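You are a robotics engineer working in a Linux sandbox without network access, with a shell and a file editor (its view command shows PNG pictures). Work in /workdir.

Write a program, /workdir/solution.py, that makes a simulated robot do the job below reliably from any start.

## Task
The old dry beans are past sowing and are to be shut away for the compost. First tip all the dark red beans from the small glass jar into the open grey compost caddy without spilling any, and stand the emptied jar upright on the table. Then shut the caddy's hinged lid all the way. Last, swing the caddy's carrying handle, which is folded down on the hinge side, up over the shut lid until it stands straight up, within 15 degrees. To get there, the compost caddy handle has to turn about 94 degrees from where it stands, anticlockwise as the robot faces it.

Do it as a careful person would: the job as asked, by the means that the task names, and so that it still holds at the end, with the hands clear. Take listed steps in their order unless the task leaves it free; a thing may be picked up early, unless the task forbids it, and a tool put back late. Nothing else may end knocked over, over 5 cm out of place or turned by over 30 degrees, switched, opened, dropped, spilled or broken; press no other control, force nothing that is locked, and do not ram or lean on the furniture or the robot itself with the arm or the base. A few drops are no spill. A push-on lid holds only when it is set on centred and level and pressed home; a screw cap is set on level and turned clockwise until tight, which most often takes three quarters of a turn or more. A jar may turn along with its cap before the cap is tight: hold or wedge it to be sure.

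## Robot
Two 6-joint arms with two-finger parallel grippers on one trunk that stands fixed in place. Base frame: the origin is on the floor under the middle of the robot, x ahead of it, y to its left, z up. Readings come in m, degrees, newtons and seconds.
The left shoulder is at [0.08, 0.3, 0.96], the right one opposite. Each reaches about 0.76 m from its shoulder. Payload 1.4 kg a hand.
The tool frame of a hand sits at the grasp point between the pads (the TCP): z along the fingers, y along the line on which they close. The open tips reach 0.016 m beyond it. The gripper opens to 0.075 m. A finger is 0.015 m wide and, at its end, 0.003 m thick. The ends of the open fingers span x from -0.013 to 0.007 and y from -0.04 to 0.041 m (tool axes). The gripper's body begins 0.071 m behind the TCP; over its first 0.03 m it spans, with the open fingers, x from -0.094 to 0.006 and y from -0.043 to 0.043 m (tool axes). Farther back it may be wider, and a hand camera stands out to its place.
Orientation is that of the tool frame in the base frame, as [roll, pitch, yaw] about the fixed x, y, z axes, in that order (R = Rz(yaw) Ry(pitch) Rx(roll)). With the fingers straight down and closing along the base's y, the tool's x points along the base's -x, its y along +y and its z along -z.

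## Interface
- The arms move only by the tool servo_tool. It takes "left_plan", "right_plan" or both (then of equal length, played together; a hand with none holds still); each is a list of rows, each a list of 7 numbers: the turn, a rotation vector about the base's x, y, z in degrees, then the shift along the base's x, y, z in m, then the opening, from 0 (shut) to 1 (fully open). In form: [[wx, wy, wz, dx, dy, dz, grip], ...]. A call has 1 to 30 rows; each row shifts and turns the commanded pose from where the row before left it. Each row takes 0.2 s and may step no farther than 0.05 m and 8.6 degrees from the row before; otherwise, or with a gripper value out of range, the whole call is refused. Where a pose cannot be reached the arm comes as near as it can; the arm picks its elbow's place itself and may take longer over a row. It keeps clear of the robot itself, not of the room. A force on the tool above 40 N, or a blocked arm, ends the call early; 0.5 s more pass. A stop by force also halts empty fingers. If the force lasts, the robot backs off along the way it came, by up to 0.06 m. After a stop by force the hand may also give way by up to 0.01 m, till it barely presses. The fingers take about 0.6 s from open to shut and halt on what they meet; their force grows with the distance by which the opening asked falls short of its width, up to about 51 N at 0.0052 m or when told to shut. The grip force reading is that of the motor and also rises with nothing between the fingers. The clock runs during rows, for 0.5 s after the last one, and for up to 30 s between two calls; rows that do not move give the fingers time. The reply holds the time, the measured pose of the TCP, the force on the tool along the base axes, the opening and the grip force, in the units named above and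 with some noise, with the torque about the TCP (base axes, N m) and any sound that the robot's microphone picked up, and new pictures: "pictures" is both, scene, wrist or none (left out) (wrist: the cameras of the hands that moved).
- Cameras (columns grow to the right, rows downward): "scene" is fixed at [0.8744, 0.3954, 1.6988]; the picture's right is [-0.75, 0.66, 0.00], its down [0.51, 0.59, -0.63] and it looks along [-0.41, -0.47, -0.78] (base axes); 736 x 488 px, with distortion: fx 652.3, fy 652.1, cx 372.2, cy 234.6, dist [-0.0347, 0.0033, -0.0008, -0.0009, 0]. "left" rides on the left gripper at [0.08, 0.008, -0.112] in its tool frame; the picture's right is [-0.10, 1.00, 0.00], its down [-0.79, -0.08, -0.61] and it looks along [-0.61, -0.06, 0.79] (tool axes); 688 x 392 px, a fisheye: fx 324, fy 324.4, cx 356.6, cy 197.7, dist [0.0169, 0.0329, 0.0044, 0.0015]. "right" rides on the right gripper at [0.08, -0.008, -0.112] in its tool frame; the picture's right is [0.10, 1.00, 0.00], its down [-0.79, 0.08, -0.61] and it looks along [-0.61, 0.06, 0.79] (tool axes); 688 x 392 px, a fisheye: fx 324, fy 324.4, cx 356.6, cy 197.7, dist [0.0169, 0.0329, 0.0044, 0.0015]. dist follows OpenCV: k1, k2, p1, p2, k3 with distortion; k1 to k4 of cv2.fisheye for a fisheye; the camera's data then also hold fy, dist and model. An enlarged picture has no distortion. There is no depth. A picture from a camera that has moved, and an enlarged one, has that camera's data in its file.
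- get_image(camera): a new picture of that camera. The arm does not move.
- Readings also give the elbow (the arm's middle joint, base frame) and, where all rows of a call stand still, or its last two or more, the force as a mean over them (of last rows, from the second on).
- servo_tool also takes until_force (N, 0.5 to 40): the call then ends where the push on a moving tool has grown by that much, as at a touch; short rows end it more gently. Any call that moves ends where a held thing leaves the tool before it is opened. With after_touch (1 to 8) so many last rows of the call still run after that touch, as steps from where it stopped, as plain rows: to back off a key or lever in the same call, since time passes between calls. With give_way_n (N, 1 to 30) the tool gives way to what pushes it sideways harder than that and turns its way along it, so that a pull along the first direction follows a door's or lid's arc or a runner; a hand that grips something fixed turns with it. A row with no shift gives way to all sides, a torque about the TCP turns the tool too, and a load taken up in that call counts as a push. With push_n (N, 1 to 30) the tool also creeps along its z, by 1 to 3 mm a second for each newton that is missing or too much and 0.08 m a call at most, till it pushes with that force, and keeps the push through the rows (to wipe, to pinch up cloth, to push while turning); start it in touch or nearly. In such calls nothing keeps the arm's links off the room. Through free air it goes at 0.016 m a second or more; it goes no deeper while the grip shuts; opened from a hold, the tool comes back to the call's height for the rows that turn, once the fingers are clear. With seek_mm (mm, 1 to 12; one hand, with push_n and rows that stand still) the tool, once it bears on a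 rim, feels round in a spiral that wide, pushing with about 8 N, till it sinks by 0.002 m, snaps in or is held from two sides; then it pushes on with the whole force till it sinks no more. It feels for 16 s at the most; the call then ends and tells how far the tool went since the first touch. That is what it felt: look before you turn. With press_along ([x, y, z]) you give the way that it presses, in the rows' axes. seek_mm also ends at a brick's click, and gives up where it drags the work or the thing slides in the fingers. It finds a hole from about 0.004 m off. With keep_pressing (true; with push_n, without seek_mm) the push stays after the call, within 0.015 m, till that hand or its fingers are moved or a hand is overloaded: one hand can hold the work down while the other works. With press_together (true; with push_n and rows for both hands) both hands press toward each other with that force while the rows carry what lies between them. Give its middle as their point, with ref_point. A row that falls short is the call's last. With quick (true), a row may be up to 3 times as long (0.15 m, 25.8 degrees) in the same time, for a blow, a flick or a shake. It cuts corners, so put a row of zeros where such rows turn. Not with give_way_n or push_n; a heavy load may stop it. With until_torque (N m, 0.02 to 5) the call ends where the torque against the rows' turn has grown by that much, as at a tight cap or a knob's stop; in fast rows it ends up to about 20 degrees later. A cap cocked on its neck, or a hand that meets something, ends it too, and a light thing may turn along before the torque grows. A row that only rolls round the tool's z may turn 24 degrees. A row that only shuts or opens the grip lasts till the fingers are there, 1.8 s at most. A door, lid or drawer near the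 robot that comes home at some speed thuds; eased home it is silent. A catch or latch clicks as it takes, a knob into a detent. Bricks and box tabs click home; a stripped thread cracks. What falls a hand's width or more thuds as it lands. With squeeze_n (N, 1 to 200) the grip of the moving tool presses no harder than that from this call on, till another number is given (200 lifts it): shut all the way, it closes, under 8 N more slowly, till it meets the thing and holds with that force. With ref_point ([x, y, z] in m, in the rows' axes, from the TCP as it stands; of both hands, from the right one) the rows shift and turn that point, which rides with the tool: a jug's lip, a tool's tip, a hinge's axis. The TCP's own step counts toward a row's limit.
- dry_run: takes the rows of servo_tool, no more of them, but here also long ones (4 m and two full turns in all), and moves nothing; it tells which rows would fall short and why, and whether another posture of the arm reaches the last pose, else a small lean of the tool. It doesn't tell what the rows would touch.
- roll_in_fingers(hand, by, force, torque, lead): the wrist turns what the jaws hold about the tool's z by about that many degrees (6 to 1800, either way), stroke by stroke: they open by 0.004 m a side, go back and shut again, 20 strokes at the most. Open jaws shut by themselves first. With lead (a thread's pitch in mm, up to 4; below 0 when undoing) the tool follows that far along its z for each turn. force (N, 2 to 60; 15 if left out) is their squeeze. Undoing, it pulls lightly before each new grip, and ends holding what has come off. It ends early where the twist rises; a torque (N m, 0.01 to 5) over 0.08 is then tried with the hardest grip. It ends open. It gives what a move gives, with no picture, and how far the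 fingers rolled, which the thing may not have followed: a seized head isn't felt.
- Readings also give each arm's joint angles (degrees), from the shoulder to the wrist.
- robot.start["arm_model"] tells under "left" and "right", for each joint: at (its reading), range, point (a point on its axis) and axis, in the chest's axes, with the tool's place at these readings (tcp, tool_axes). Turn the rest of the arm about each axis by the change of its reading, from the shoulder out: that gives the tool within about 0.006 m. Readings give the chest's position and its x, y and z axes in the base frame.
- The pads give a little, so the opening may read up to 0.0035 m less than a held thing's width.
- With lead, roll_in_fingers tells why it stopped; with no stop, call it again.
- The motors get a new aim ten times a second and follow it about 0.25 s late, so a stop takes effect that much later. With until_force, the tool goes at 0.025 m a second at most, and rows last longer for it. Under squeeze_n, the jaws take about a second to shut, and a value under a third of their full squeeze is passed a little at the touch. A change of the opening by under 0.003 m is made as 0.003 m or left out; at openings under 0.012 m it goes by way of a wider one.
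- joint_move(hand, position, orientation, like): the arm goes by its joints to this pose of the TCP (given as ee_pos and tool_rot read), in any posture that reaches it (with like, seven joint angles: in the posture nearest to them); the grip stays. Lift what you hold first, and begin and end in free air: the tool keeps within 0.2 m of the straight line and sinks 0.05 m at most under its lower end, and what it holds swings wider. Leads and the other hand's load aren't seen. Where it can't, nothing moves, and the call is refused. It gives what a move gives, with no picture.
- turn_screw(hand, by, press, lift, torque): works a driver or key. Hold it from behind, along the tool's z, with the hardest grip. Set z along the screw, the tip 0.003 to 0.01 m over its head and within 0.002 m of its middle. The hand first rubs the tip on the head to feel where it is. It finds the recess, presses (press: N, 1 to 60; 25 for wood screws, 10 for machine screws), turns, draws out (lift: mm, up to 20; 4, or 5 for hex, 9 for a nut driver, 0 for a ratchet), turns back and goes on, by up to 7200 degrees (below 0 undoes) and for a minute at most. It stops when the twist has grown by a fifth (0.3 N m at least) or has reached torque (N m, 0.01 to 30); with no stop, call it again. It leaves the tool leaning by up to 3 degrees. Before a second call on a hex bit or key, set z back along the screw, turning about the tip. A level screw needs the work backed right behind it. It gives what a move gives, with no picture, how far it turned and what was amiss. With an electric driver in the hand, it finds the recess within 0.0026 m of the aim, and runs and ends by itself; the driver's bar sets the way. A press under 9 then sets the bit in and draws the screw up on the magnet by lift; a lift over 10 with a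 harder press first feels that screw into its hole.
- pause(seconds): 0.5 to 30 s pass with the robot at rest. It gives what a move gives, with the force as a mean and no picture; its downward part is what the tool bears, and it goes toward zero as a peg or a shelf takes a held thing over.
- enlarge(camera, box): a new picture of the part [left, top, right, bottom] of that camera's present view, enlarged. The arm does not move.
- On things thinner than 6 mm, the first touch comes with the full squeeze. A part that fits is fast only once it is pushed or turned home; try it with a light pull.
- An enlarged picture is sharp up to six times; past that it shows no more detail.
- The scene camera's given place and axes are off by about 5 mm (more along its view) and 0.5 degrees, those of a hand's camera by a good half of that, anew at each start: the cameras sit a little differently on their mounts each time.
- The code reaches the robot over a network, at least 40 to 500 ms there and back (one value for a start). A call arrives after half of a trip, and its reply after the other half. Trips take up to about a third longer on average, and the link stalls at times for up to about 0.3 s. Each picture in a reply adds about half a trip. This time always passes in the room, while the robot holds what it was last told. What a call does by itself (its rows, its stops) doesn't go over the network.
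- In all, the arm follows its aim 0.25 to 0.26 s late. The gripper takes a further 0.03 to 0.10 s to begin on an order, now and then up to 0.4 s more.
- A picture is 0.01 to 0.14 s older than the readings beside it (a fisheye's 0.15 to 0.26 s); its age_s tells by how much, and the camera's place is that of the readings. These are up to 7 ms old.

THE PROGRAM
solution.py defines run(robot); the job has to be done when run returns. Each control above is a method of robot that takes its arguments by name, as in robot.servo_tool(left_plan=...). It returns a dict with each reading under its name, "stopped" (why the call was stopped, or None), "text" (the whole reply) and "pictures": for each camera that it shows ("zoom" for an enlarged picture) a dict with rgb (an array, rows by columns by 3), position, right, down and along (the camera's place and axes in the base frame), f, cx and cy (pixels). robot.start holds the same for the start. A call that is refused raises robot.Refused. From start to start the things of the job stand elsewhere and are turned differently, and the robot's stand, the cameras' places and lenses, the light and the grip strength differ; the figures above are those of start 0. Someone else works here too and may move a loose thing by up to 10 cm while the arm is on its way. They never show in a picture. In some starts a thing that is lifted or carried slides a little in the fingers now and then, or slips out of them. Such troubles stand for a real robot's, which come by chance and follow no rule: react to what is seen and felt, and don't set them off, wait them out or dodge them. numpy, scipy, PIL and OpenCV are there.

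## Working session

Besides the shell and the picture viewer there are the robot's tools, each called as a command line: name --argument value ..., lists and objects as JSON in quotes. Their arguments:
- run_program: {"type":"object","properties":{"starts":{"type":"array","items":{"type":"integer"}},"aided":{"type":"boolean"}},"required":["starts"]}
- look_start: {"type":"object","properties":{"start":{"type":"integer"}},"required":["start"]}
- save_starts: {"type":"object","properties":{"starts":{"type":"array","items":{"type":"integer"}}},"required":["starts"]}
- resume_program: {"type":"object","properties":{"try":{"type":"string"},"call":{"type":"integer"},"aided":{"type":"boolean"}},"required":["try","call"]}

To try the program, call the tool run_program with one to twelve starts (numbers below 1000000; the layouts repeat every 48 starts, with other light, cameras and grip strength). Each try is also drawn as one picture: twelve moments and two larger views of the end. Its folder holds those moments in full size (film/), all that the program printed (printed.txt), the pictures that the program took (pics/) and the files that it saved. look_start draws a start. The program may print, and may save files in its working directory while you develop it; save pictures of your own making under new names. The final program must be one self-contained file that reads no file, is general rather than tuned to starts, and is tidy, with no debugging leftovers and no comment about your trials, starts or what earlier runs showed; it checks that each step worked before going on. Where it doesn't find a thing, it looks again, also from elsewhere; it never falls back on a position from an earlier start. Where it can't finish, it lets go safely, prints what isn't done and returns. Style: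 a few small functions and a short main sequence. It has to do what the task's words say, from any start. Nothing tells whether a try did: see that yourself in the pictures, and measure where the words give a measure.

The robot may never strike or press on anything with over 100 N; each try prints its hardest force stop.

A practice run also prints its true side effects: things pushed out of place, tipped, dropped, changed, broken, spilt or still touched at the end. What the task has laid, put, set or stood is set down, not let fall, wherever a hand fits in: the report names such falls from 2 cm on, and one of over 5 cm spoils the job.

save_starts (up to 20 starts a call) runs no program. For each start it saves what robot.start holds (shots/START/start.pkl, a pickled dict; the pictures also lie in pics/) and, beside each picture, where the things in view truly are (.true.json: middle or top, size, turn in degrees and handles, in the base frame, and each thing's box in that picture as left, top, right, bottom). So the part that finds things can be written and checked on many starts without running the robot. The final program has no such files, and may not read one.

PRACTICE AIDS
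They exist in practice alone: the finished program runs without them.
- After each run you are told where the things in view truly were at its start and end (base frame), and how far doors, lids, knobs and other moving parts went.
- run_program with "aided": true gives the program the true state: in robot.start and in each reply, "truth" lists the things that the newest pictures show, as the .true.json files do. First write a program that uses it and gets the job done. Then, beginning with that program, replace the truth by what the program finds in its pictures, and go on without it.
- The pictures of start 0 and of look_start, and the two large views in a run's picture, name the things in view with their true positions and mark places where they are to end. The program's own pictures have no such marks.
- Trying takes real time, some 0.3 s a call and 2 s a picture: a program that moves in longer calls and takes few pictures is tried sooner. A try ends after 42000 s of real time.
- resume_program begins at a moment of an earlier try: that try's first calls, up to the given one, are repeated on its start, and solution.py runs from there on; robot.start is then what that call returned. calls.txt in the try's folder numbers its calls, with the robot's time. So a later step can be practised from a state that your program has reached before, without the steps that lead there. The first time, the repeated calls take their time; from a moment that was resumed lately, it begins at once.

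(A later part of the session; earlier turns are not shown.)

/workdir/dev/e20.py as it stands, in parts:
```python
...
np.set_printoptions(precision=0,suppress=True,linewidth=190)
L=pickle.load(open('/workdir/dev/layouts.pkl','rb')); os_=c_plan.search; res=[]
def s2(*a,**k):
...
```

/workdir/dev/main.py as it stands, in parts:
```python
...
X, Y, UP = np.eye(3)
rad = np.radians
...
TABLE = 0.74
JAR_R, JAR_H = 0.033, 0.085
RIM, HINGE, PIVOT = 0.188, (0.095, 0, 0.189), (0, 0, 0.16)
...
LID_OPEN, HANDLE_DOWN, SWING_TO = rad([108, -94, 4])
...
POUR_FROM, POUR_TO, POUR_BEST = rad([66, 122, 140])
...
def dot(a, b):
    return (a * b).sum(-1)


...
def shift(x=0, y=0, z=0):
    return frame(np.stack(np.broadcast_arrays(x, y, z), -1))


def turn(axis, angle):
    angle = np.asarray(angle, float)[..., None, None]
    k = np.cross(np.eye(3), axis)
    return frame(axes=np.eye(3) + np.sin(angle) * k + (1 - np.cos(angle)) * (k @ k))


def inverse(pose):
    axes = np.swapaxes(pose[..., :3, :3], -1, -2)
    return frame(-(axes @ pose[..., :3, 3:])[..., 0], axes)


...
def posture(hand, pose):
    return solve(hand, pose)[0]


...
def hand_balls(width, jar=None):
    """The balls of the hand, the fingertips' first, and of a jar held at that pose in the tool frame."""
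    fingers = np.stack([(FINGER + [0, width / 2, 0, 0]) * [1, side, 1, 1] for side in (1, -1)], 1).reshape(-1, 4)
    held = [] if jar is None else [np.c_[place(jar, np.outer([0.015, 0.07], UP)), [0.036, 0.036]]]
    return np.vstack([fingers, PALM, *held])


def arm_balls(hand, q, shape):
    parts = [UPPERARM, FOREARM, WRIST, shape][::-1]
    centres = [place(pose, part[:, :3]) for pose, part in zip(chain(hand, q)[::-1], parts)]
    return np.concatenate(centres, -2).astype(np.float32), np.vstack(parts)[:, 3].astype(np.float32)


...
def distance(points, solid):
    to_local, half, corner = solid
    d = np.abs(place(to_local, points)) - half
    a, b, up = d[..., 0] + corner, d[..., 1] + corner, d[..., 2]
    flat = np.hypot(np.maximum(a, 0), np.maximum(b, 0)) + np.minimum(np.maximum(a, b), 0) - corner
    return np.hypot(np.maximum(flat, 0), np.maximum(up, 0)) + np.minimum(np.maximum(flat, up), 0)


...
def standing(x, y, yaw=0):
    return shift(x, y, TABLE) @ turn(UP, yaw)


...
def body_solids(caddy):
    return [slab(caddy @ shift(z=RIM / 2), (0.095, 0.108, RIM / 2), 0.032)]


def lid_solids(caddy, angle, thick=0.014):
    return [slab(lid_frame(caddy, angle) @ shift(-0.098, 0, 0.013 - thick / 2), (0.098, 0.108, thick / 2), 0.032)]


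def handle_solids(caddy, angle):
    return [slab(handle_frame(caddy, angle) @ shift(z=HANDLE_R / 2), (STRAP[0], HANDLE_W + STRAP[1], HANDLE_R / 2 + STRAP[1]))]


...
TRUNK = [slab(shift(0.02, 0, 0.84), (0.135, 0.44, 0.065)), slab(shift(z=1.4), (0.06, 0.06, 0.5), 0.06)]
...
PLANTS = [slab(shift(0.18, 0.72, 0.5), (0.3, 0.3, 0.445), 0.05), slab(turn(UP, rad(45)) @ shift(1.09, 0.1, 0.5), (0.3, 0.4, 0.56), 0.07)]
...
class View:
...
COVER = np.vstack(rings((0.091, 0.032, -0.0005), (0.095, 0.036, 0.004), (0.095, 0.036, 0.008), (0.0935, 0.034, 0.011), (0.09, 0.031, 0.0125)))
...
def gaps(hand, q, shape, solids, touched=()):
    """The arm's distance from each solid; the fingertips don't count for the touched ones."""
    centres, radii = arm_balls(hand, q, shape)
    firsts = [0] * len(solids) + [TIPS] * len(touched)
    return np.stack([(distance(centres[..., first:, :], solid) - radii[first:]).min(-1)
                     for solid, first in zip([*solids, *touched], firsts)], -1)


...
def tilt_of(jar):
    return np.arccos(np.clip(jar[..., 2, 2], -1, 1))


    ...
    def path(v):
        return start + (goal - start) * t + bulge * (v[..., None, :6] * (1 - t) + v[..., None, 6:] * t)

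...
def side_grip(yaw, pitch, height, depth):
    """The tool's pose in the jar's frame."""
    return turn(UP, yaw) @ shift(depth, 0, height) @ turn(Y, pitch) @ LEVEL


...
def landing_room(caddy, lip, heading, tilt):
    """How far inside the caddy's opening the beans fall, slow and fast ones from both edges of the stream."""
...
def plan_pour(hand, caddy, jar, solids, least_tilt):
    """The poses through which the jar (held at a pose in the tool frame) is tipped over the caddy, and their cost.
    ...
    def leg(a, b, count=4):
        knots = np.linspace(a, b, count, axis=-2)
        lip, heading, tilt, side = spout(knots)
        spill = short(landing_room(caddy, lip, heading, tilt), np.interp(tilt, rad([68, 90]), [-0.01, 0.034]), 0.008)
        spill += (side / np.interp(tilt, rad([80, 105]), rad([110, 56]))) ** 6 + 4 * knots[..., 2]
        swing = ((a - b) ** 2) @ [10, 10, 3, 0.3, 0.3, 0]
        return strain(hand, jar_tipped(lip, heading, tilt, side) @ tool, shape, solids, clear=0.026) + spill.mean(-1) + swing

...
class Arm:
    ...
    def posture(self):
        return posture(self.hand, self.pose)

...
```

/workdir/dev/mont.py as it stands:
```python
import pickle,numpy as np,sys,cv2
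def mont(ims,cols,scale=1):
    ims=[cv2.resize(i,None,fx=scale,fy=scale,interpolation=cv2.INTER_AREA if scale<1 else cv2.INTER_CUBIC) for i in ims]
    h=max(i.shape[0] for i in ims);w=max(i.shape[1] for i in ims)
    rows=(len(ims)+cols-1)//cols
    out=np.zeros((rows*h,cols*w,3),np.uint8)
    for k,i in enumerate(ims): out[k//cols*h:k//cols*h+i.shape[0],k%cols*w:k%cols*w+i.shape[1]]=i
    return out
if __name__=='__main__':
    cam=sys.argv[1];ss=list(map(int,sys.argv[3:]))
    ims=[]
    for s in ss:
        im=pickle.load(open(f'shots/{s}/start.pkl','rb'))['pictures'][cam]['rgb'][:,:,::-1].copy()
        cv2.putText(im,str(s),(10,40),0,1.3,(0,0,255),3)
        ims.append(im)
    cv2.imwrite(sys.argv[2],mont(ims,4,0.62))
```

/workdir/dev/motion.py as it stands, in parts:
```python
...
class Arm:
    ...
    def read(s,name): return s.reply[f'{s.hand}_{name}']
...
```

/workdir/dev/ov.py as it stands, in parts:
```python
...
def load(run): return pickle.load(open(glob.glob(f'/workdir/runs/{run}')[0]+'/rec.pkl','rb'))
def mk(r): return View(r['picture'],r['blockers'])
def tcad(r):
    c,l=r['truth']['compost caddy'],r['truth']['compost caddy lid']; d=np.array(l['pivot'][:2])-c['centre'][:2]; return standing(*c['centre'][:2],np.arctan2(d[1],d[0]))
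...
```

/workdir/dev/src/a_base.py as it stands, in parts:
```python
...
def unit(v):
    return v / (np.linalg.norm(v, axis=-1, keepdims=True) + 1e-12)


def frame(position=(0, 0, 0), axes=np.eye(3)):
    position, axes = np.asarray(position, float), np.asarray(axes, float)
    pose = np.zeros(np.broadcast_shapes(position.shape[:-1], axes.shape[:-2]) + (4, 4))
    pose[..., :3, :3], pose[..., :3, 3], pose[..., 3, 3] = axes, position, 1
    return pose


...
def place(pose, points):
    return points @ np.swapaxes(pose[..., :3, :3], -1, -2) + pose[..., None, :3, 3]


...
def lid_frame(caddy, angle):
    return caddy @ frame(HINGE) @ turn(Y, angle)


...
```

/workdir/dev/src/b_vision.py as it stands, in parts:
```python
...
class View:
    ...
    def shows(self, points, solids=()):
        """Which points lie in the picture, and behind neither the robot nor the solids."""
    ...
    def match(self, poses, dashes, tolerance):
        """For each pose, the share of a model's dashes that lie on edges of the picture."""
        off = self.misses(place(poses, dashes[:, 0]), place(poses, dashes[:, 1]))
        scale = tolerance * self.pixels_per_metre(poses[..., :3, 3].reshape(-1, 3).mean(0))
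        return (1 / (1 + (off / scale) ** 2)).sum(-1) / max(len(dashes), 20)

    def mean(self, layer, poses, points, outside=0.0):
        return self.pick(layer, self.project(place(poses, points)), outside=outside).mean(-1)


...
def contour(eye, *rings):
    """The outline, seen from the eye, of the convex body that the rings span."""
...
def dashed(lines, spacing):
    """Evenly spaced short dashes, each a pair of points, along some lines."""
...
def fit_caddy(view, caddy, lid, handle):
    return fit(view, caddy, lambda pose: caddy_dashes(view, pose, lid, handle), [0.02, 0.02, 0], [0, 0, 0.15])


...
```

```bash
cd /workdir/dev; cat ov.py | head -30; cat > g13.py <<'EOF'
"""pour correction: applied vs needed, over all aided runs"""
from ov import *
import re
np.set_printoptions(precision=0,suppress=True)
rows=[]
for d in sorted(glob.glob('/workdir/runs/0[23]*_start*')):
    try: R=pickle.load(open(d+'/rec.pkl','rb')); L=open(d+'/log.txt').read()
    except Exception: continue
    r=[r for r in R if r['held'] is not None and len(r['fits'])>1 and r['camera']!='scene' and r['truth']]
    if not r: continue
    r=r[-1]
    try: t=tcad(r)
    except Exception: continue
    seen=r['fits'][-1][1]; sc=r['caddy']; j=r['truth']['jar of bean seeds']
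    hj=r['held']; jerr=hj[:3,3]+.043*hj[:3,2]-np.array(j['centre'])
    need=(t-sc)[:3,3]+jerr
    app=(place(seen,RIM*UP[None])-place(sc,RIM*UP[None]))[0]
    s=int(d.split('start')[-1])
    rows.append(np.r_[need,app,r['fits'][-1][2],jerr,(t-sc)[:3,3]])
    print(d.split('/')[-1],'L%d'%(s%48),r['camera'][0],'need',need*1e3,'applied',app*1e3,'miss',(app-need)*1e3,'jerr',jerr*1e3,'%.2f'%r['fits'][-1][2])
A=np.array(rows); np.save('g13.npy',A); np.set_printoptions(precision=1)
print('need mean',A[:,:3].mean(0)*1e3,'sd',A[:,:3].std(0)*1e3); print('miss mean',(A[:,3:6]-A[:,:3]).mean(0)*1e3,'sd',(A[:,3:6]-A[:,:3]).std(0)*1e3)
EOF
python g13.py
```

```text
import sys,pickle,glob; sys.path.insert(0,'/workdir/dev')
from main import *
from mont import mont
np.set_printoptions(precision=1,suppress=True,linewidth=200)
def load(run): return pickle.load(open(glob.glob(f'/workdir/runs/{run}')[0]+'/rec.pkl','rb'))
def mk(r): return View(r['picture'],r['blockers'])
def tcad(r):
    c,l=r['truth']['compost caddy'],r['truth']['compost caddy lid']; d=np.array(l['pivot'][:2])-c['centre'][:2]; return standing(*c['centre'][:2],np.arctan2(d[1],d[0]))
def draw(v,sets,k=1.0,edges=True,text=''):
    im=v.picture['rgb'][:,:,::-1].copy()
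    if edges: im[v.edges.min(2)==0]=(0,170,0)
    im=cv2.resize(im,None,fx=k,fy=k,interpolation=cv2.INTER_CUBIC)
    for (pose,d),col in zip(sets,[(0,0,255),(255,80,0),(0,255,255)]):
        for u,w in zip(*v.project(place(pose,d[:,0]))): cv2.circle(im,(int((u+.5)*k),int((w+.5)*k)),1,col,-1)
    cv2.putText(im,text,(5,22),0,.7,(0,255,255),2); return im
if __name__=='__main__':
    ims=[]
    for run in sys.argv[1:]:
      for r in load(run):
        if r['step']=='raise_handle' and r['camera']!='scene' and r['fits']:
            v=mk(r); g,f,sc=r['fits'][0]; t=tcad(r)
            ims.append(draw(v,[(f,caddy_dashes(v,f,0,r['handle'],.005)),(t,caddy_dashes(v,t,0,rad(r['truth']['compost caddy handle']['now']),.01))],.95,text='%s %d %.2f'%(run,r['n'],sc)))
    cv2.imwrite('v.png',mont(ims[:12],3))
024_start1 L1 r need [-11.  17.  16.] applied [-11.  23.   3.] miss [  0.   6. -12.] jerr [-6. 12. 16.] 1.00
024_start12 L12 r need [-2.  6.  9.] applied [-10.   8.  -8.] miss [ -9.   2. -17.] jerr [ 1. -1.  9.] 0.78
024_start20 L20 r need [ 0.  0. -4.] applied [ 1. -5. -4.] miss [ 1. -5.  0.] jerr [ 3.  5. -4.] 0.90
024_start22 L22 r need [-8. 25. 22.] applied [-5. 24.  0.] miss [  3.  -0. -22.] jerr [-4. 11. 22.] 0.62
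024_start25 L25 r need [-0. 13.  8.] applied [-5. 13.  5.] miss [-5.  0. -3.] jerr [-2.  0.  8.] 0.88
024_start43 L43 r need [-1.  2. 10.] applied [20. -3.  3.] miss [21. -5. -7.] jerr [ 3. -6. 10.] 1.01
026_start51 L3 r need [16. -0. -0.] applied [11.  0. -1.] miss [-5.  1. -1.] jerr [ 1. -3. -0.] 0.96
026_start52 L4 r need [ 8. 11.  5.] applied [  1.  12. -15.] miss [ -7.   1. -19.] jerr [7. 0. 5.] 0.94
026_start53 L5 r need [ 4. -4. -5.] applied [  6. -10.  -2.] miss [ 2. -6.  2.] jerr [ 5.  2. -5.] 0.81
026_start54 L6 r need [ 35. -17.  -2.] applied [ 14. -12. -25.] miss [-21.   5. -24.] jerr [ 5. -1. -2.] 0.80
026_start55 L7 r need [-3. -5.  7.] applied [-11.   0.  -4.] miss [ -8.   5. -11.] jerr [ 2. -3.  7.] 0.88
026_start56 L8 r need [-4.  6. -2.] applied [-5.  6. -2.] miss [-1.  0.  1.] jerr [-3.  2. -2.] 0.91
026_start57 L9 r need [ 7. -2.  1.] applied [6. 4. 1.] miss [-1.  6. -0.] jerr [ 6. -7.  1.] 0.85
026_start58 L10 r need [11. -8.  5.] applied [ 7. -3.  6.] miss [-4.  5.  1.] jerr [ 4. -8.  5.] 0.83
026_start59 L11 r need [-1. -0.  3.] applied [-7. 18.  9.] miss [-7. 18.  6.] jerr [-4. -3.  3.] 1.04
026_start61 L13 l need [ 5. -7. -7.] applied [ 2. -2.  1.] miss [-3.  5.  9.] jerr [ 3. -2. -7.] 0.74
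026_start62 L14 r need [-7. 13. 20.] applied [4. 8. 4.] miss [ 12.  -5. -16.] jerr [ 0.  6. 20.] 0.86
027_start50 L2 r need [10. -2. -5.] applied [ 10.  -7. -13.] miss [ 0. -5. -8.] jerr [10. -6. -5.] 0.89
027_start60 L12 r need [-6. -5. 12.] applied [-10.  -3.  -3.] miss [ -3.   2. -15.] jerr [-5.  4. 12.] 0.79
027_start63 L15 r need [12. 14.  8.] applied [12. 11.  4.] miss [-0. -2. -4.] jerr [ 6. -1.  8.] 0.88
027_start64 L16 r need [19. 13.  1.] applied [ 11.  10. -23.] miss [ -8.  -3. -24.] jerr [ 1. 10.  1.] 0.79
027_start65 L17 r need [18.  7.  2.] applied [ 20.  17. -10.] miss [  2.  10. -12.] jerr [-2.  3.  2.] 0.78
027_start66 L18 r need [-17.  10.  24.] applied [-17.   7.  -2.] miss [  0.  -3. -26.] jerr [ 4.  8. 24.] 0.74
027_start67 L19 r need [ 7. -4. -9.] applied [  3.  -9. -14.] miss [-4. -6. -5.] jerr [10. -5. -9.] 0.88
027_start69 L21 r need [ 12. -20.   9.] applied [ 15. -15.   7.] miss [ 2.  4. -2.] jerr [4. 1. 9.] 0.91
027_start71 L23 r need [-5.  7.  8.] applied [-1.  8. 11.] miss [4. 1. 3.] jerr [-2.  1.  8.] 0.76
027_start72 L24 r need [ 3.  0. 10.] applied [-2.  3.  7.] miss [-4.  2. -3.] jerr [ 1.  1. 10.] 0.84
027_start73 L25 r need [3. 1. 8.] applied [2. 4. 6.] miss [-2.  3. -3.] jerr [ 1. -2.  8.] 0.93
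027_start75 L27 r need [5. 4. 6.] applied [12.  3.  5.] miss [ 7. -1. -2.] jerr [3. 1. 6.] 1.11
028_start111 L15 r need [7. 4. 8.] applied [2. 9. 9.] miss [-5.  5.  2.] jerr [3. 2. 8.] 0.89
028_start114 L18 r need [ 1. 13. 14.] applied [-5. 17. 22.] miss [-6.  5.  8.] jerr [ 2. 15. 14.] 0.90
028_start121 L25 r need [ 9. 14.  6.] applied [ 7. 15.  1.] miss [-1.  2. -5.] jerr [-3.  2.  6.] 0.89
028_start63 L15 r need [13. 12.  7.] applied [10. 10.  6.] miss [-3. -2. -1.] jerr [ 6. -1.  7.] 0.87
028_start76 L28 r need [-0. 18.  8.] applied [-6. 14.  7.] miss [-6. -4. -1.] jerr [ 4. 11.  8.] 0.82
028_start77 L29 r need [-6.  5.  8.] applied [-4.  3.  7.] miss [ 2. -2. -1.] jerr [-2.  4.  8.] 0.83
028_start78 L30 r need [-2.  6. 15.] applied [ 2.  9. 16.] miss [5. 2. 1.] jerr [-2.  0. 15.] 0.95
028_start79 L31 r need [ 3. -5. -1.] applied [-0. -5. -3.] miss [-3. -0. -2.] jerr [ 6. -7. -1.] 0.56
028_start80 L32 r need [-15.  -7.   1.] applied [ -5. -18. -17.] miss [ 10. -11. -18.] jerr [-5. -3.  1.] 0.88
028_start81 L33 r need [-6.  2. 25.] applied [-3. -0. -2.] miss [  2.  -2. -28.] jerr [-0. 11. 25.] 0.81
029_start114 L18 r need [-7.  9. 17.] applied [ 2.  8. 20.] miss [ 9. -1.  3.] jerr [-6. 11. 17.] 0.84
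029_start121 L25 r need [10. 10.  7.] applied [12. 16.  4.] miss [ 3.  7. -3.] jerr [-2. -2.  7.] 1.01
029_start63 L15 r need [ 2. 25.  5.] applied [ 8. 23. 11.] miss [ 5. -2.  6.] jerr [-3.  8.  5.] 0.95
029_start66 L18 r need [-34.  26.  11.] applied [-19.  17.  27.] miss [15. -9. 16.] jerr [-14.  24.  11.] 0.83
029_start79 L31 r need [ 4. -5. -2.] applied [ -0. -11. -10.] miss [-4. -6. -8.] jerr [ 7. -6. -2.] 0.89
029_start82 L34 r need [-13.  12.  17.] applied [ -9.   2. -24.] miss [  4. -10. -41.] jerr [-4.  8. 17.] 0.70
029_start83 L35 r need [-4. 13. -2.] applied [-6. 11. -6.] miss [-2. -3. -4.] jerr [ 4. -1. -2.] 0.77
029_start84 L36 r need [-13.  -0.   5.] applied [-9. -1.  3.] miss [ 4. -1. -2.] jerr [-0.  4.  5.] 0.88
029_start85 L37 r need [  4. -13.  -4.] applied [ -7. -24. -23.] miss [-11. -11. -20.] jerr [ 1. -4. -4.] 0.90
029_start86 L38 r need [ 0.  0. -5.] applied [-4. -2. -4.] miss [-4. -2.  1.] jerr [ 3. -3. -5.] 0.83
029_start87 L39 r need [ 5. 22.  2.] applied [10. 15.  3.] miss [ 5. -8.  1.] jerr [ 1. 11.  2.] 0.81
029_start88 L40 r need [ 9. 15. -3.] applied [ 3.  8. -1.] miss [-6. -7.  1.] jerr [ 2.  4. -3.] 0.80
030_start116 L20 r need [ 1. 17. -3.] applied [3. 6. 1.] miss [  2. -11.   3.] jerr [ 1. 10. -3.] 0.83
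030_start118 L22 r need [-4. 11. 13.] applied [ 2. 19. 13.] miss [6. 7. 1.] jerr [ 2.  9. 13.] 0.76
030_start122 L26 r need [9. 6. 9.] applied [24.  5. 17.] miss [15. -1.  8.] jerr [5. 3. 9.] 0.98
030_start89 L41 l need [ 8. -5.  9.] applied [12. -5. 10.] miss [3. 0. 2.] jerr [ 4. -1.  9.] 0.97
030_start90 L42 r need [-1. 16. 11.] applied [ -7.  18. -25.] miss [ -7.   2. -35.] jerr [-6. 19. 11.] 0.83
030_start91 L43 r need [-8. -3. 14.] applied [  5. -12.   5.] miss [13. -9. -9.] jerr [ 2. -2. 14.] 1.14
030_start92 L44 r need [1. 4. 6.] applied [  8. -10.  -3.] miss [  8. -14.  -9.] jerr [-0.  2.  6.] 1.11
030_start93 L45 r need [-3.  8. 21.] applied [12.  1. 12.] miss [15. -7. -9.] jerr [-4.  4. 21.] 1.01
030_start94 L46 r need [ 7. -3.  5.] applied [ 7. -5. -8.] miss [  0.  -3. -14.] jerr [0. 4. 5.] 0.81
030_start95 L47 l need [ 4. 13. -5.] applied [ -4.  11. -12.] miss [-8. -2. -6.] jerr [ 5.  8. -5.] 0.84
030_start96 L0 r need [2. 3. 9.] applied [-17.   1. -24.] miss [-18.  -3. -32.] jerr [ 1. -1.  9.] 0.87
030_start97 L1 r need [-13.   5.  16.] applied [-10.   5.  14.] miss [ 2.  0. -2.] jerr [-7.  5. 16.] 1.01
032_start115 L19 r need [ -1. -10.  -7.] applied [ 12. -19. -27.] miss [ 13.  -9. -20.] jerr [-2. -5. -7.] 0.98
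032_start122 L26 r need [ 8.  5. 11.] applied [24.  2. 18.] miss [16. -3.  7.] jerr [ 4.  2. 11.] 0.59
032_start127 L31 r need [ 5. -1. -1.] applied [  6.  -4. -10.] miss [ 2. -2. -9.] jerr [ 5. -6. -1.] 0.89
032_start128 L32 r need [-10.  -1.  -0.] applied [-10.   1.   1.] miss [-0.  2.  1.] jerr [-5.  0. -0.] 0.95
032_start139 L43 r need [ 5.  8. 12.] applied [ 34.   5. -17.] miss [ 29.  -3. -28.] jerr [-0.  1. 12.] 0.70
032_start140 L44 r need [-0.  1.  5.] applied [8. 2. 2.] miss [ 8.  1. -3.] jerr [1. 1. 5.] 0.93
032_start159 L15 r need [17. 26.  4.] applied [22. 22.  7.] miss [ 5. -5.  3.] jerr [-3.  9.  4.] 0.88
032_start164 L20 r need [ 1.  5. -2.] applied [5. 4. 2.] miss [ 5. -1.  4.] jerr [ 2.  6. -2.] 0.84
032_start169 L25 r need [-17. -11.   2.] applied [-12. -19.   4.] miss [ 6. -8.  1.] jerr [-6.  6.  2.] 0.91
032_start91 L43 r need [-5. -7. 14.] applied [  9. -20.  -1.] miss [ 13. -13. -15.] jerr [ 6. -6. 14.] 1.15
032_start94 L46 r need [ 8. -3.  5.] applied [  4.  -8. -17.] miss [ -4.  -5. -23.] jerr [1. 4. 5.] 0.80
need mean [1.2 4.5 6. ] sd [9.9 9.9 7.7]
miss mean [ 1.3 -1.5 -6.6] sd [ 8.2  5.6 11.3]
```

```bash
cd /workdir/dev; cat > g14.py <<'EOF'
from ov import *
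np.set_printoptions(precision=1,suppress=True)
D=[]
for d in sorted(glob.glob('/workdir/runs/0[23]*_start*')):
    try: R=pickle.load(open(d+'/rec.pkl','rb'))
    except Exception: continue
    r=[r for r in R if r['held'] is not None and len(r['fits'])>1 and r['camera']!='scene' and r['truth']]
    if not r: continue
    r=r[-1]
    try: t=tcad(r)
    except Exception: continue
    seen=r['fits'][-1][1]; sc=r['caddy']; j=r['truth']['jar of bean seeds']
    hj=r['held']; jerr=hj[:3,3]+.043*hj[:3,2]-np.array(j['centre'])
    D.append(dict(need=(t-sc)[:3,3]+jerr,seen=seen,sc=sc,eye=np.array(r['picture']['position']),score=r['fits'][-1][2],name=d.split('/')[-1]))
pickle.dump(D,open('g14.pkl','wb'))
EOF
python g14.py; cat > g15.py <<'EOF'
from ov import *
np.set_printoptions(precision=1,suppress=True)
D=pickle.load(open('g14.pkl','rb')); N=np.array([d['need'] for d in D])
A=np.array([(place(d['seen'],RIM*UP[None])-place(d['sc'],RIM*UP[None]))[0] for d in D])
W=np.array([unit(place(d['seen'],RIM*UP[None])[0]-d['eye']) for d in D])
def rep(n,C):
    E=(C-N)*1e3; print(n,'mean',E.mean(0),'sd',E.std(0),'xy rms %.1f max %.1f'%(np.sqrt((E[:,:2]**2).sum(1).mean()),np.hypot(*E[:,:2].T).max()),'z min %.0f max %.0f'%(E[:,2].min(),E[:,2].max()))
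rep('none',0*A); rep('all',A)
for k in (.5,.6,.7,.8):
    C=A*k; C[:,2]=np.clip(A[:,2]*k,0,1)+.004; rep('k%.1f'%k,C)
    C=A*k; C[:,2]=.008; rep('k%.1f const'%k,C)
print('along sd',dot(A-N,W).std()*1e3,'mean',dot(A-N,W).mean()*1e3,'perp rms',np.linalg.norm((A-N)-dot(A-N,W)[:,None]*W,axis=1).mean()*1e3)
for k in (.6,.7,.8,1):
    C=k*(A-dot(A,W)[:,None]*W); rep('perp %.1f'%k,C)
EOF
python g15.py
```

```text
none mean [-1.2 -4.5 -6. ] sd [9.9 9.9 7.7] xy rms 14.7 max 42.9 z min -25 max 9
all mean [ 1.3 -1.5 -6.6] sd [ 8.2  5.6 11.3] xy rms 10.1 max 28.7 z min -41 max 16
k0.5 mean [ 0.  -3.   0.1] sd [7.5 5.8 7. ] xy rms 9.9 max 30.3 z min -21 max 13
k0.5 const mean [ 0. -3.  2.] sd [7.5 5.8 7.7] xy rms 9.9 max 30.3 z min -17 max 17
k0.6 mean [ 0.3 -2.7  0.6] sd [7.4 5.3 7.1] xy rms 9.5 max 28.5 z min -21 max 13
k0.6 const mean [ 0.3 -2.7  2. ] sd [7.4 5.3 7.7] xy rms 9.5 max 28.5 z min -17 max 17
k0.7 mean [ 0.5 -2.4  1. ] sd [7.4 5.  7.1] xy rms 9.2 max 26.8 z min -21 max 13
k0.7 const mean [ 0.5 -2.4  2. ] sd [7.4 5.  7.7] xy rms 9.2 max 26.8 z min -17 max 17
k0.8 mean [ 0.8 -2.1  1.4] sd [7.5 5.  7.3] xy rms 9.3 max 25.1 z min -21 max 14
k0.8 const mean [ 0.8 -2.1  2. ] sd [7.5 5.  7.7] xy rms 9.3 max 25.1 z min -17 max 17
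along sd 12.288821415775649 mean 6.621430943762135 perp rms 7.690490177315564
perp 0.6 mean [-0.2 -3.  -4. ] sd [7.2 6.3 7.8] xy rms 10.0 max 27.0 z min -30 max 8
perp 0.7 mean [-0.  -2.8 -3.6] sd [7.1 6.  8.1] xy rms 9.7 max 24.3 z min -31 max 8
perp 0.8 mean [ 0.1 -2.5 -3.3] sd [7.  5.9 8.4] xy rms 9.5 max 21.7 z min -32 max 10
perp 1.0 mean [ 0.5 -2.  -2.6] sd [7.4 6.1 9.2] xy rms 9.8 max 18.6 z min -34 max 15
```

```bash
cd /workdir/dev; cp -r src src_032; cat > p3.py <<'EOF'
"""pour plans for hard layouts at several clearances"""
import sys,pickle,time,inspect; sys.path.insert(0,'/workdir/dev')
import main as M
from main import *
L=pickle.load(open('layouts.pkl','rb'))
src=inspect.getsource(M.plan_pour)
for k in map(int,sys.argv[2:]):
    l=L[k]; c=standing(*l['caddy']); held=inverse(side_grip(0,rad(24),.062,0)); so=body_solids(c)+lid_solids(c,LID_OPEN)+handle_solids(c,HANDLE_DOWN)+TRUNK+PLANTS
    out=[]
    for cl in sys.argv[1].split(','):
        exec(src.replace('clear=0.026','clear='+cl),M.__dict__)
        h='left' if k in(13,41,47) else 'right'
        jars,p=M.plan_pour(h,c,held,so,POUR_TO); q=posture(h,jars@inverse(held)); sh=hand_balls(.066,held)
        cen,ra=arm_balls(h,q,sh); g=distance(cen,lid_solids(c,LID_OPEN)[0])-ra; i,b=np.unravel_index(g.argmin(),g.shape)
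        u=jars[:,2,:3]; side=np.arctan2(-u[:,1],-u[:,0]); lip=(jars@turn(UP,side)@shift(JAR_R,0,JAR_H))[:,:3,3]; z=jars[:,:3,2]
        room=landing_room(c,lip,np.arctan2(z[:,1],z[:,0]),tilt_of(jars))
        out.append('%.1f to%.0f lid%.0f(b%d@%d) body%.0f room%.0f h%.0f'%(p,np.degrees(tilt_of(jars[-1])),g.min()*1e3,b,i,gaps(h,q,sh,body_solids(c)).min()*1e3,room[6:].min()*1e3,(lip[6:,2].max()-TABLE-RIM)*1e3))
    print('L%d'%k,' | '.join(out),flush=True)
EOF
export OMP_NUM_THREADS=1; (python p3.py 0.026,0.036 1 3 11 13 19 26 > a0.txt & python p3.py 0.026,0.036 27 30 32 39 43 44 > a1.txt; wait); cat a0.txt a1.txt
```

```text
L1 4.8 to122 lid28(b38@10) body34 room30 h170 | 6.2 to122 lid34(b38@10) body40 room27 h182
L3 4.1 to122 lid27(b42@12) body35 room35 h161 | 5.6 to122 lid34(b42@13) body48 room32 h182
L11 5.3 to122 lid25(b38@7) body32 room28 h82 | 7.2 to122 lid34(b38@10) body38 room25 h184
L13 0.9 to135 lid39(b34@14) body43 room45 h207 | 1.2 to132 lid47(b34@14) body53 room44 h220
L19 3.5 to125 lid26(b42@14) body39 room36 h173 | 5.2 to125 lid32(b42@15) body56 room31 h188
L26 2.8 to122 lid34(b38@9) body37 room36 h148 | 3.2 to122 lid41(b38@10) body46 room34 h166
L27 5.4 to122 lid23(b38@10) body31 room29 h167 | 7.5 to122 lid34(b38@10) body40 room24 h183
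L30 5.4 to122 lid26(b33@14) body101 room30 h185 | 7.2 to122 lid33(b32@15) body116 room27 h202
L32 3.5 to122 lid29(b39@4) body35 room31 h84 | 4.8 to122 lid37(b39@11) body44 room31 h184
L39 5.2 to122 lid36(b39@8) body32 room26 h82 | 6.0 to122 lid44(b39@8) body39 room25 h89
L43 3.0 to122 lid32(b38@10) body38 room36 h151 | 3.4 to122 lid39(b38@10) body44 room34 h167
L44 1.5 to128 lid32(b38@2) body37 room38 h82 | 1.8 to126 lid47(b39@13) body47 room38 h140
```

```bash
cd /workdir/dev; cat > g16.py <<'EOF'
from ov import *
for d in sorted(glob.glob('/workdir/runs/03[02]_start*')):
    R=pickle.load(open(d+'/rec.pkl','rb')); r=[r for r in R if r['step']=='nudge_lid' and r['camera']=='scene']
    if r: print(d[-8:],[[round(float(f[2]),2) for f in x['fits']] for x in (r[0],r[-1])], end=' | ')
EOF
python g16.py
```

```text
start116 [[0.52], [0.47, 0.37]] | start118 [[0.41, 0.41, 0.39, 0.4, 0.28, 0.19, 0.24], [0.43, 0.36]] | start122 [[0.51], [0.52, 0.31]] | _start89 [[0.48], [0.49, 0.42]] | _start90 [[0.58], [0.49, 0.31]] | _start91 [[0.59], [0.44, 0.4]] | _start92 [[0.53], [0.46, 0.31]] | _start93 [[0.64], [0.49, 0.37]] | _start94 [[0.41, 0.41, 0.41, 0.34, 0.4, 0.31, 0.23], [0.38, 0.25]] | _start95 [[0.52], [0.44, 0.32]] | _start96 [[0.55], [0.54, 0.33]] | _start97 [[0.54], [0.49, 0.36]] | start115 [[0.58], [0.46, 0.29]] | start122 [[0.52], [0.52, 0.29]] | start127 [[0.64], [0.46, 0.31]] | start128 [[0.53], [0.48, 0.34]] | start139 [[0.08, 0.3, 0.29, 0.27, 0.26, 0.26, 0.2], [0.49, 0.32]] | start140 [[0.61], [0.53, 0.36]] | start159 [[0.51], [0.5, 0.33]] | start164 [[0.5], [0.45, 0.3]] | start169 [[0.42, 0.42, 0.42, 0.32, 0.32, 0.28, 0.24], [0.48, 0.36]] | _start91 [[0.59], [0.47, 0.44]] | _start94 [[0.43, 0.43, 0.42, 0.4, 0.33, 0.27, 0.22], [0.36, 0.23]] | 
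```

```bash
cd /workdir/dev; cat > g17.py <<'EOF'
from ov import *
np.set_printoptions(precision=2)
def feat(v,caddy):
    out=[]
    for lid in (0,LID_OPEN):
        out.append(fit_caddy(v,caddy,lid,HANDLE_DOWN))
    c=out[1][0]; eye=place(inverse(c),v.eye[None])[0]
    d=dashed([contour(eye,place(lid_frame(frame(),LID_OPEN)@shift(-.095),COVER))],.006); d=d[(d[:,0,2]>RIM+.03)]; n=len(d); d=d[v.shows(place(c,d[:,0]))]
    pts=place(lid_frame(frame(),LID_OPEN),np.array([[-a,b,.006] for a in np.linspace(.05,.17,7) for b in np.linspace(-.085,.085,7)])); pts=pts[v.shows(place(c,pts))]
    return out[0][1],out[1][1],v.match(c,d,.002) if len(d) else 0,len(d)/n,v.mean(v.grey,c,pts) if len(pts) else -1
rows=[]
for d in sorted(glob.glob('/workdir/runs/0[23][0-9]_start*'))[-int(sys.argv[1]):]:
    try: R=pickle.load(open(d+'/rec.pkl','rb'))
    except Exception: continue
    r=[r for r in R if r['step']=='nudge_lid' and r['camera']=='scene' and r['truth']]
    for x in (r[0],r[-1]) if r else ():
        rows.append((x['truth']['compost caddy lid']['now'],*feat(mk(x),x['caddy'])))
A=np.array(rows); np.save('g17.npy',A)
op=np.abs(A[:,0]-np.median(A[::2,0]))<10
for n,B in(('open',A[op]),('down',A[~op])):
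    print(n,len(B),B[0,0]); print(' down-open',np.sort(B[:,1]-B[:,2])); print(' lidmatch',np.sort(B[:,3])); print(' seen',np.sort(B[:,4])[:8]); print(' grey',np.sort(B[:,5]))
EOF
OMP_NUM_THREADS=1 python g17.py 50
```

```text
open 43 108.0
 down-open [-0.26 -0.23 -0.2  -0.19 -0.16 -0.15 -0.15 -0.15 -0.15 -0.14 -0.12 -0.12 -0.12 -0.12 -0.11 -0.11 -0.09 -0.08 -0.07 -0.07 -0.07 -0.07 -0.07 -0.06 -0.06 -0.05 -0.05 -0.05 -0.05 -0.04 -0.04 -0.03 -0.02
 -0.01 -0.01  0.01  0.01  0.03  0.03  0.05  0.05  0.06  0.1 ]
 lidmatch [0.3  0.31 0.37 0.38 0.4  0.4  0.41 0.47 0.48 0.5  0.5  0.5  0.5  0.51 0.51 0.51 0.53 0.54 0.56 0.56 0.61 0.61 0.61 0.61 0.62 0.63 0.64 0.64 0.65 0.68 0.69 0.7  0.7  0.7  0.7  0.72 0.77 0.78 0.79
 0.79 0.8  0.84 0.85]
 seen [1. 1. 1. 1. 1. 1. 1. 1.]
 grey [0.15 0.61 0.96 1.   1.   1.   1.   1.   1.   1.   1.   1.   1.   1.   1.   1.   1.   1.   1.   1.   1.   1.   1.   1.   1.   1.   1.   1.   1.   1.   1.   1.   1.   1.   1.   1.   1.   1.   1.
 1.   1.   1.   1.  ]
down 45 2.6
 down-open [0.04 0.04 0.05 0.06 0.06 0.06 0.06 0.07 0.08 0.1  0.1  0.11 0.12 0.13 0.13 0.13 0.13 0.13 0.13 0.14 0.15 0.15 0.15 0.15 0.15 0.16 0.16 0.16 0.16 0.16 0.16 0.16 0.17 0.17 0.17 0.17 0.17 0.17 0.18
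 0.2  0.21 0.21 0.21 0.22 0.23]
 lidmatch [0.   0.01 0.01 0.01 0.02 0.02 0.02 0.02 0.03 0.03 0.03 0.03 0.03 0.03 0.04 0.04 0.04 0.04 0.04 0.05 0.05 0.06 0.06 0.06 0.06 0.06 0.07 0.07 0.07 0.08 0.09 0.09 0.1  0.1  0.11 0.11 0.11 0.11 0.12
 0.12 0.13 0.18 0.18 0.21 0.33]
 seen [0.39 0.4  0.4  0.4  0.41 0.49 0.52 0.53]
 grey [0.   0.03 0.04 0.06 0.06 0.12 0.22 0.22 0.24 0.24 0.24 0.25 0.27 0.3  0.31 0.37 0.38 0.38 0.39 0.42 0.45 0.48 0.51 0.61 0.62 0.64 0.71 0.71 0.72 0.73 0.78 0.78 0.79 0.88 0.89 0.92 0.94 0.96 0.97
 0.97 1.   1.   1.   1.   1.  ]
```

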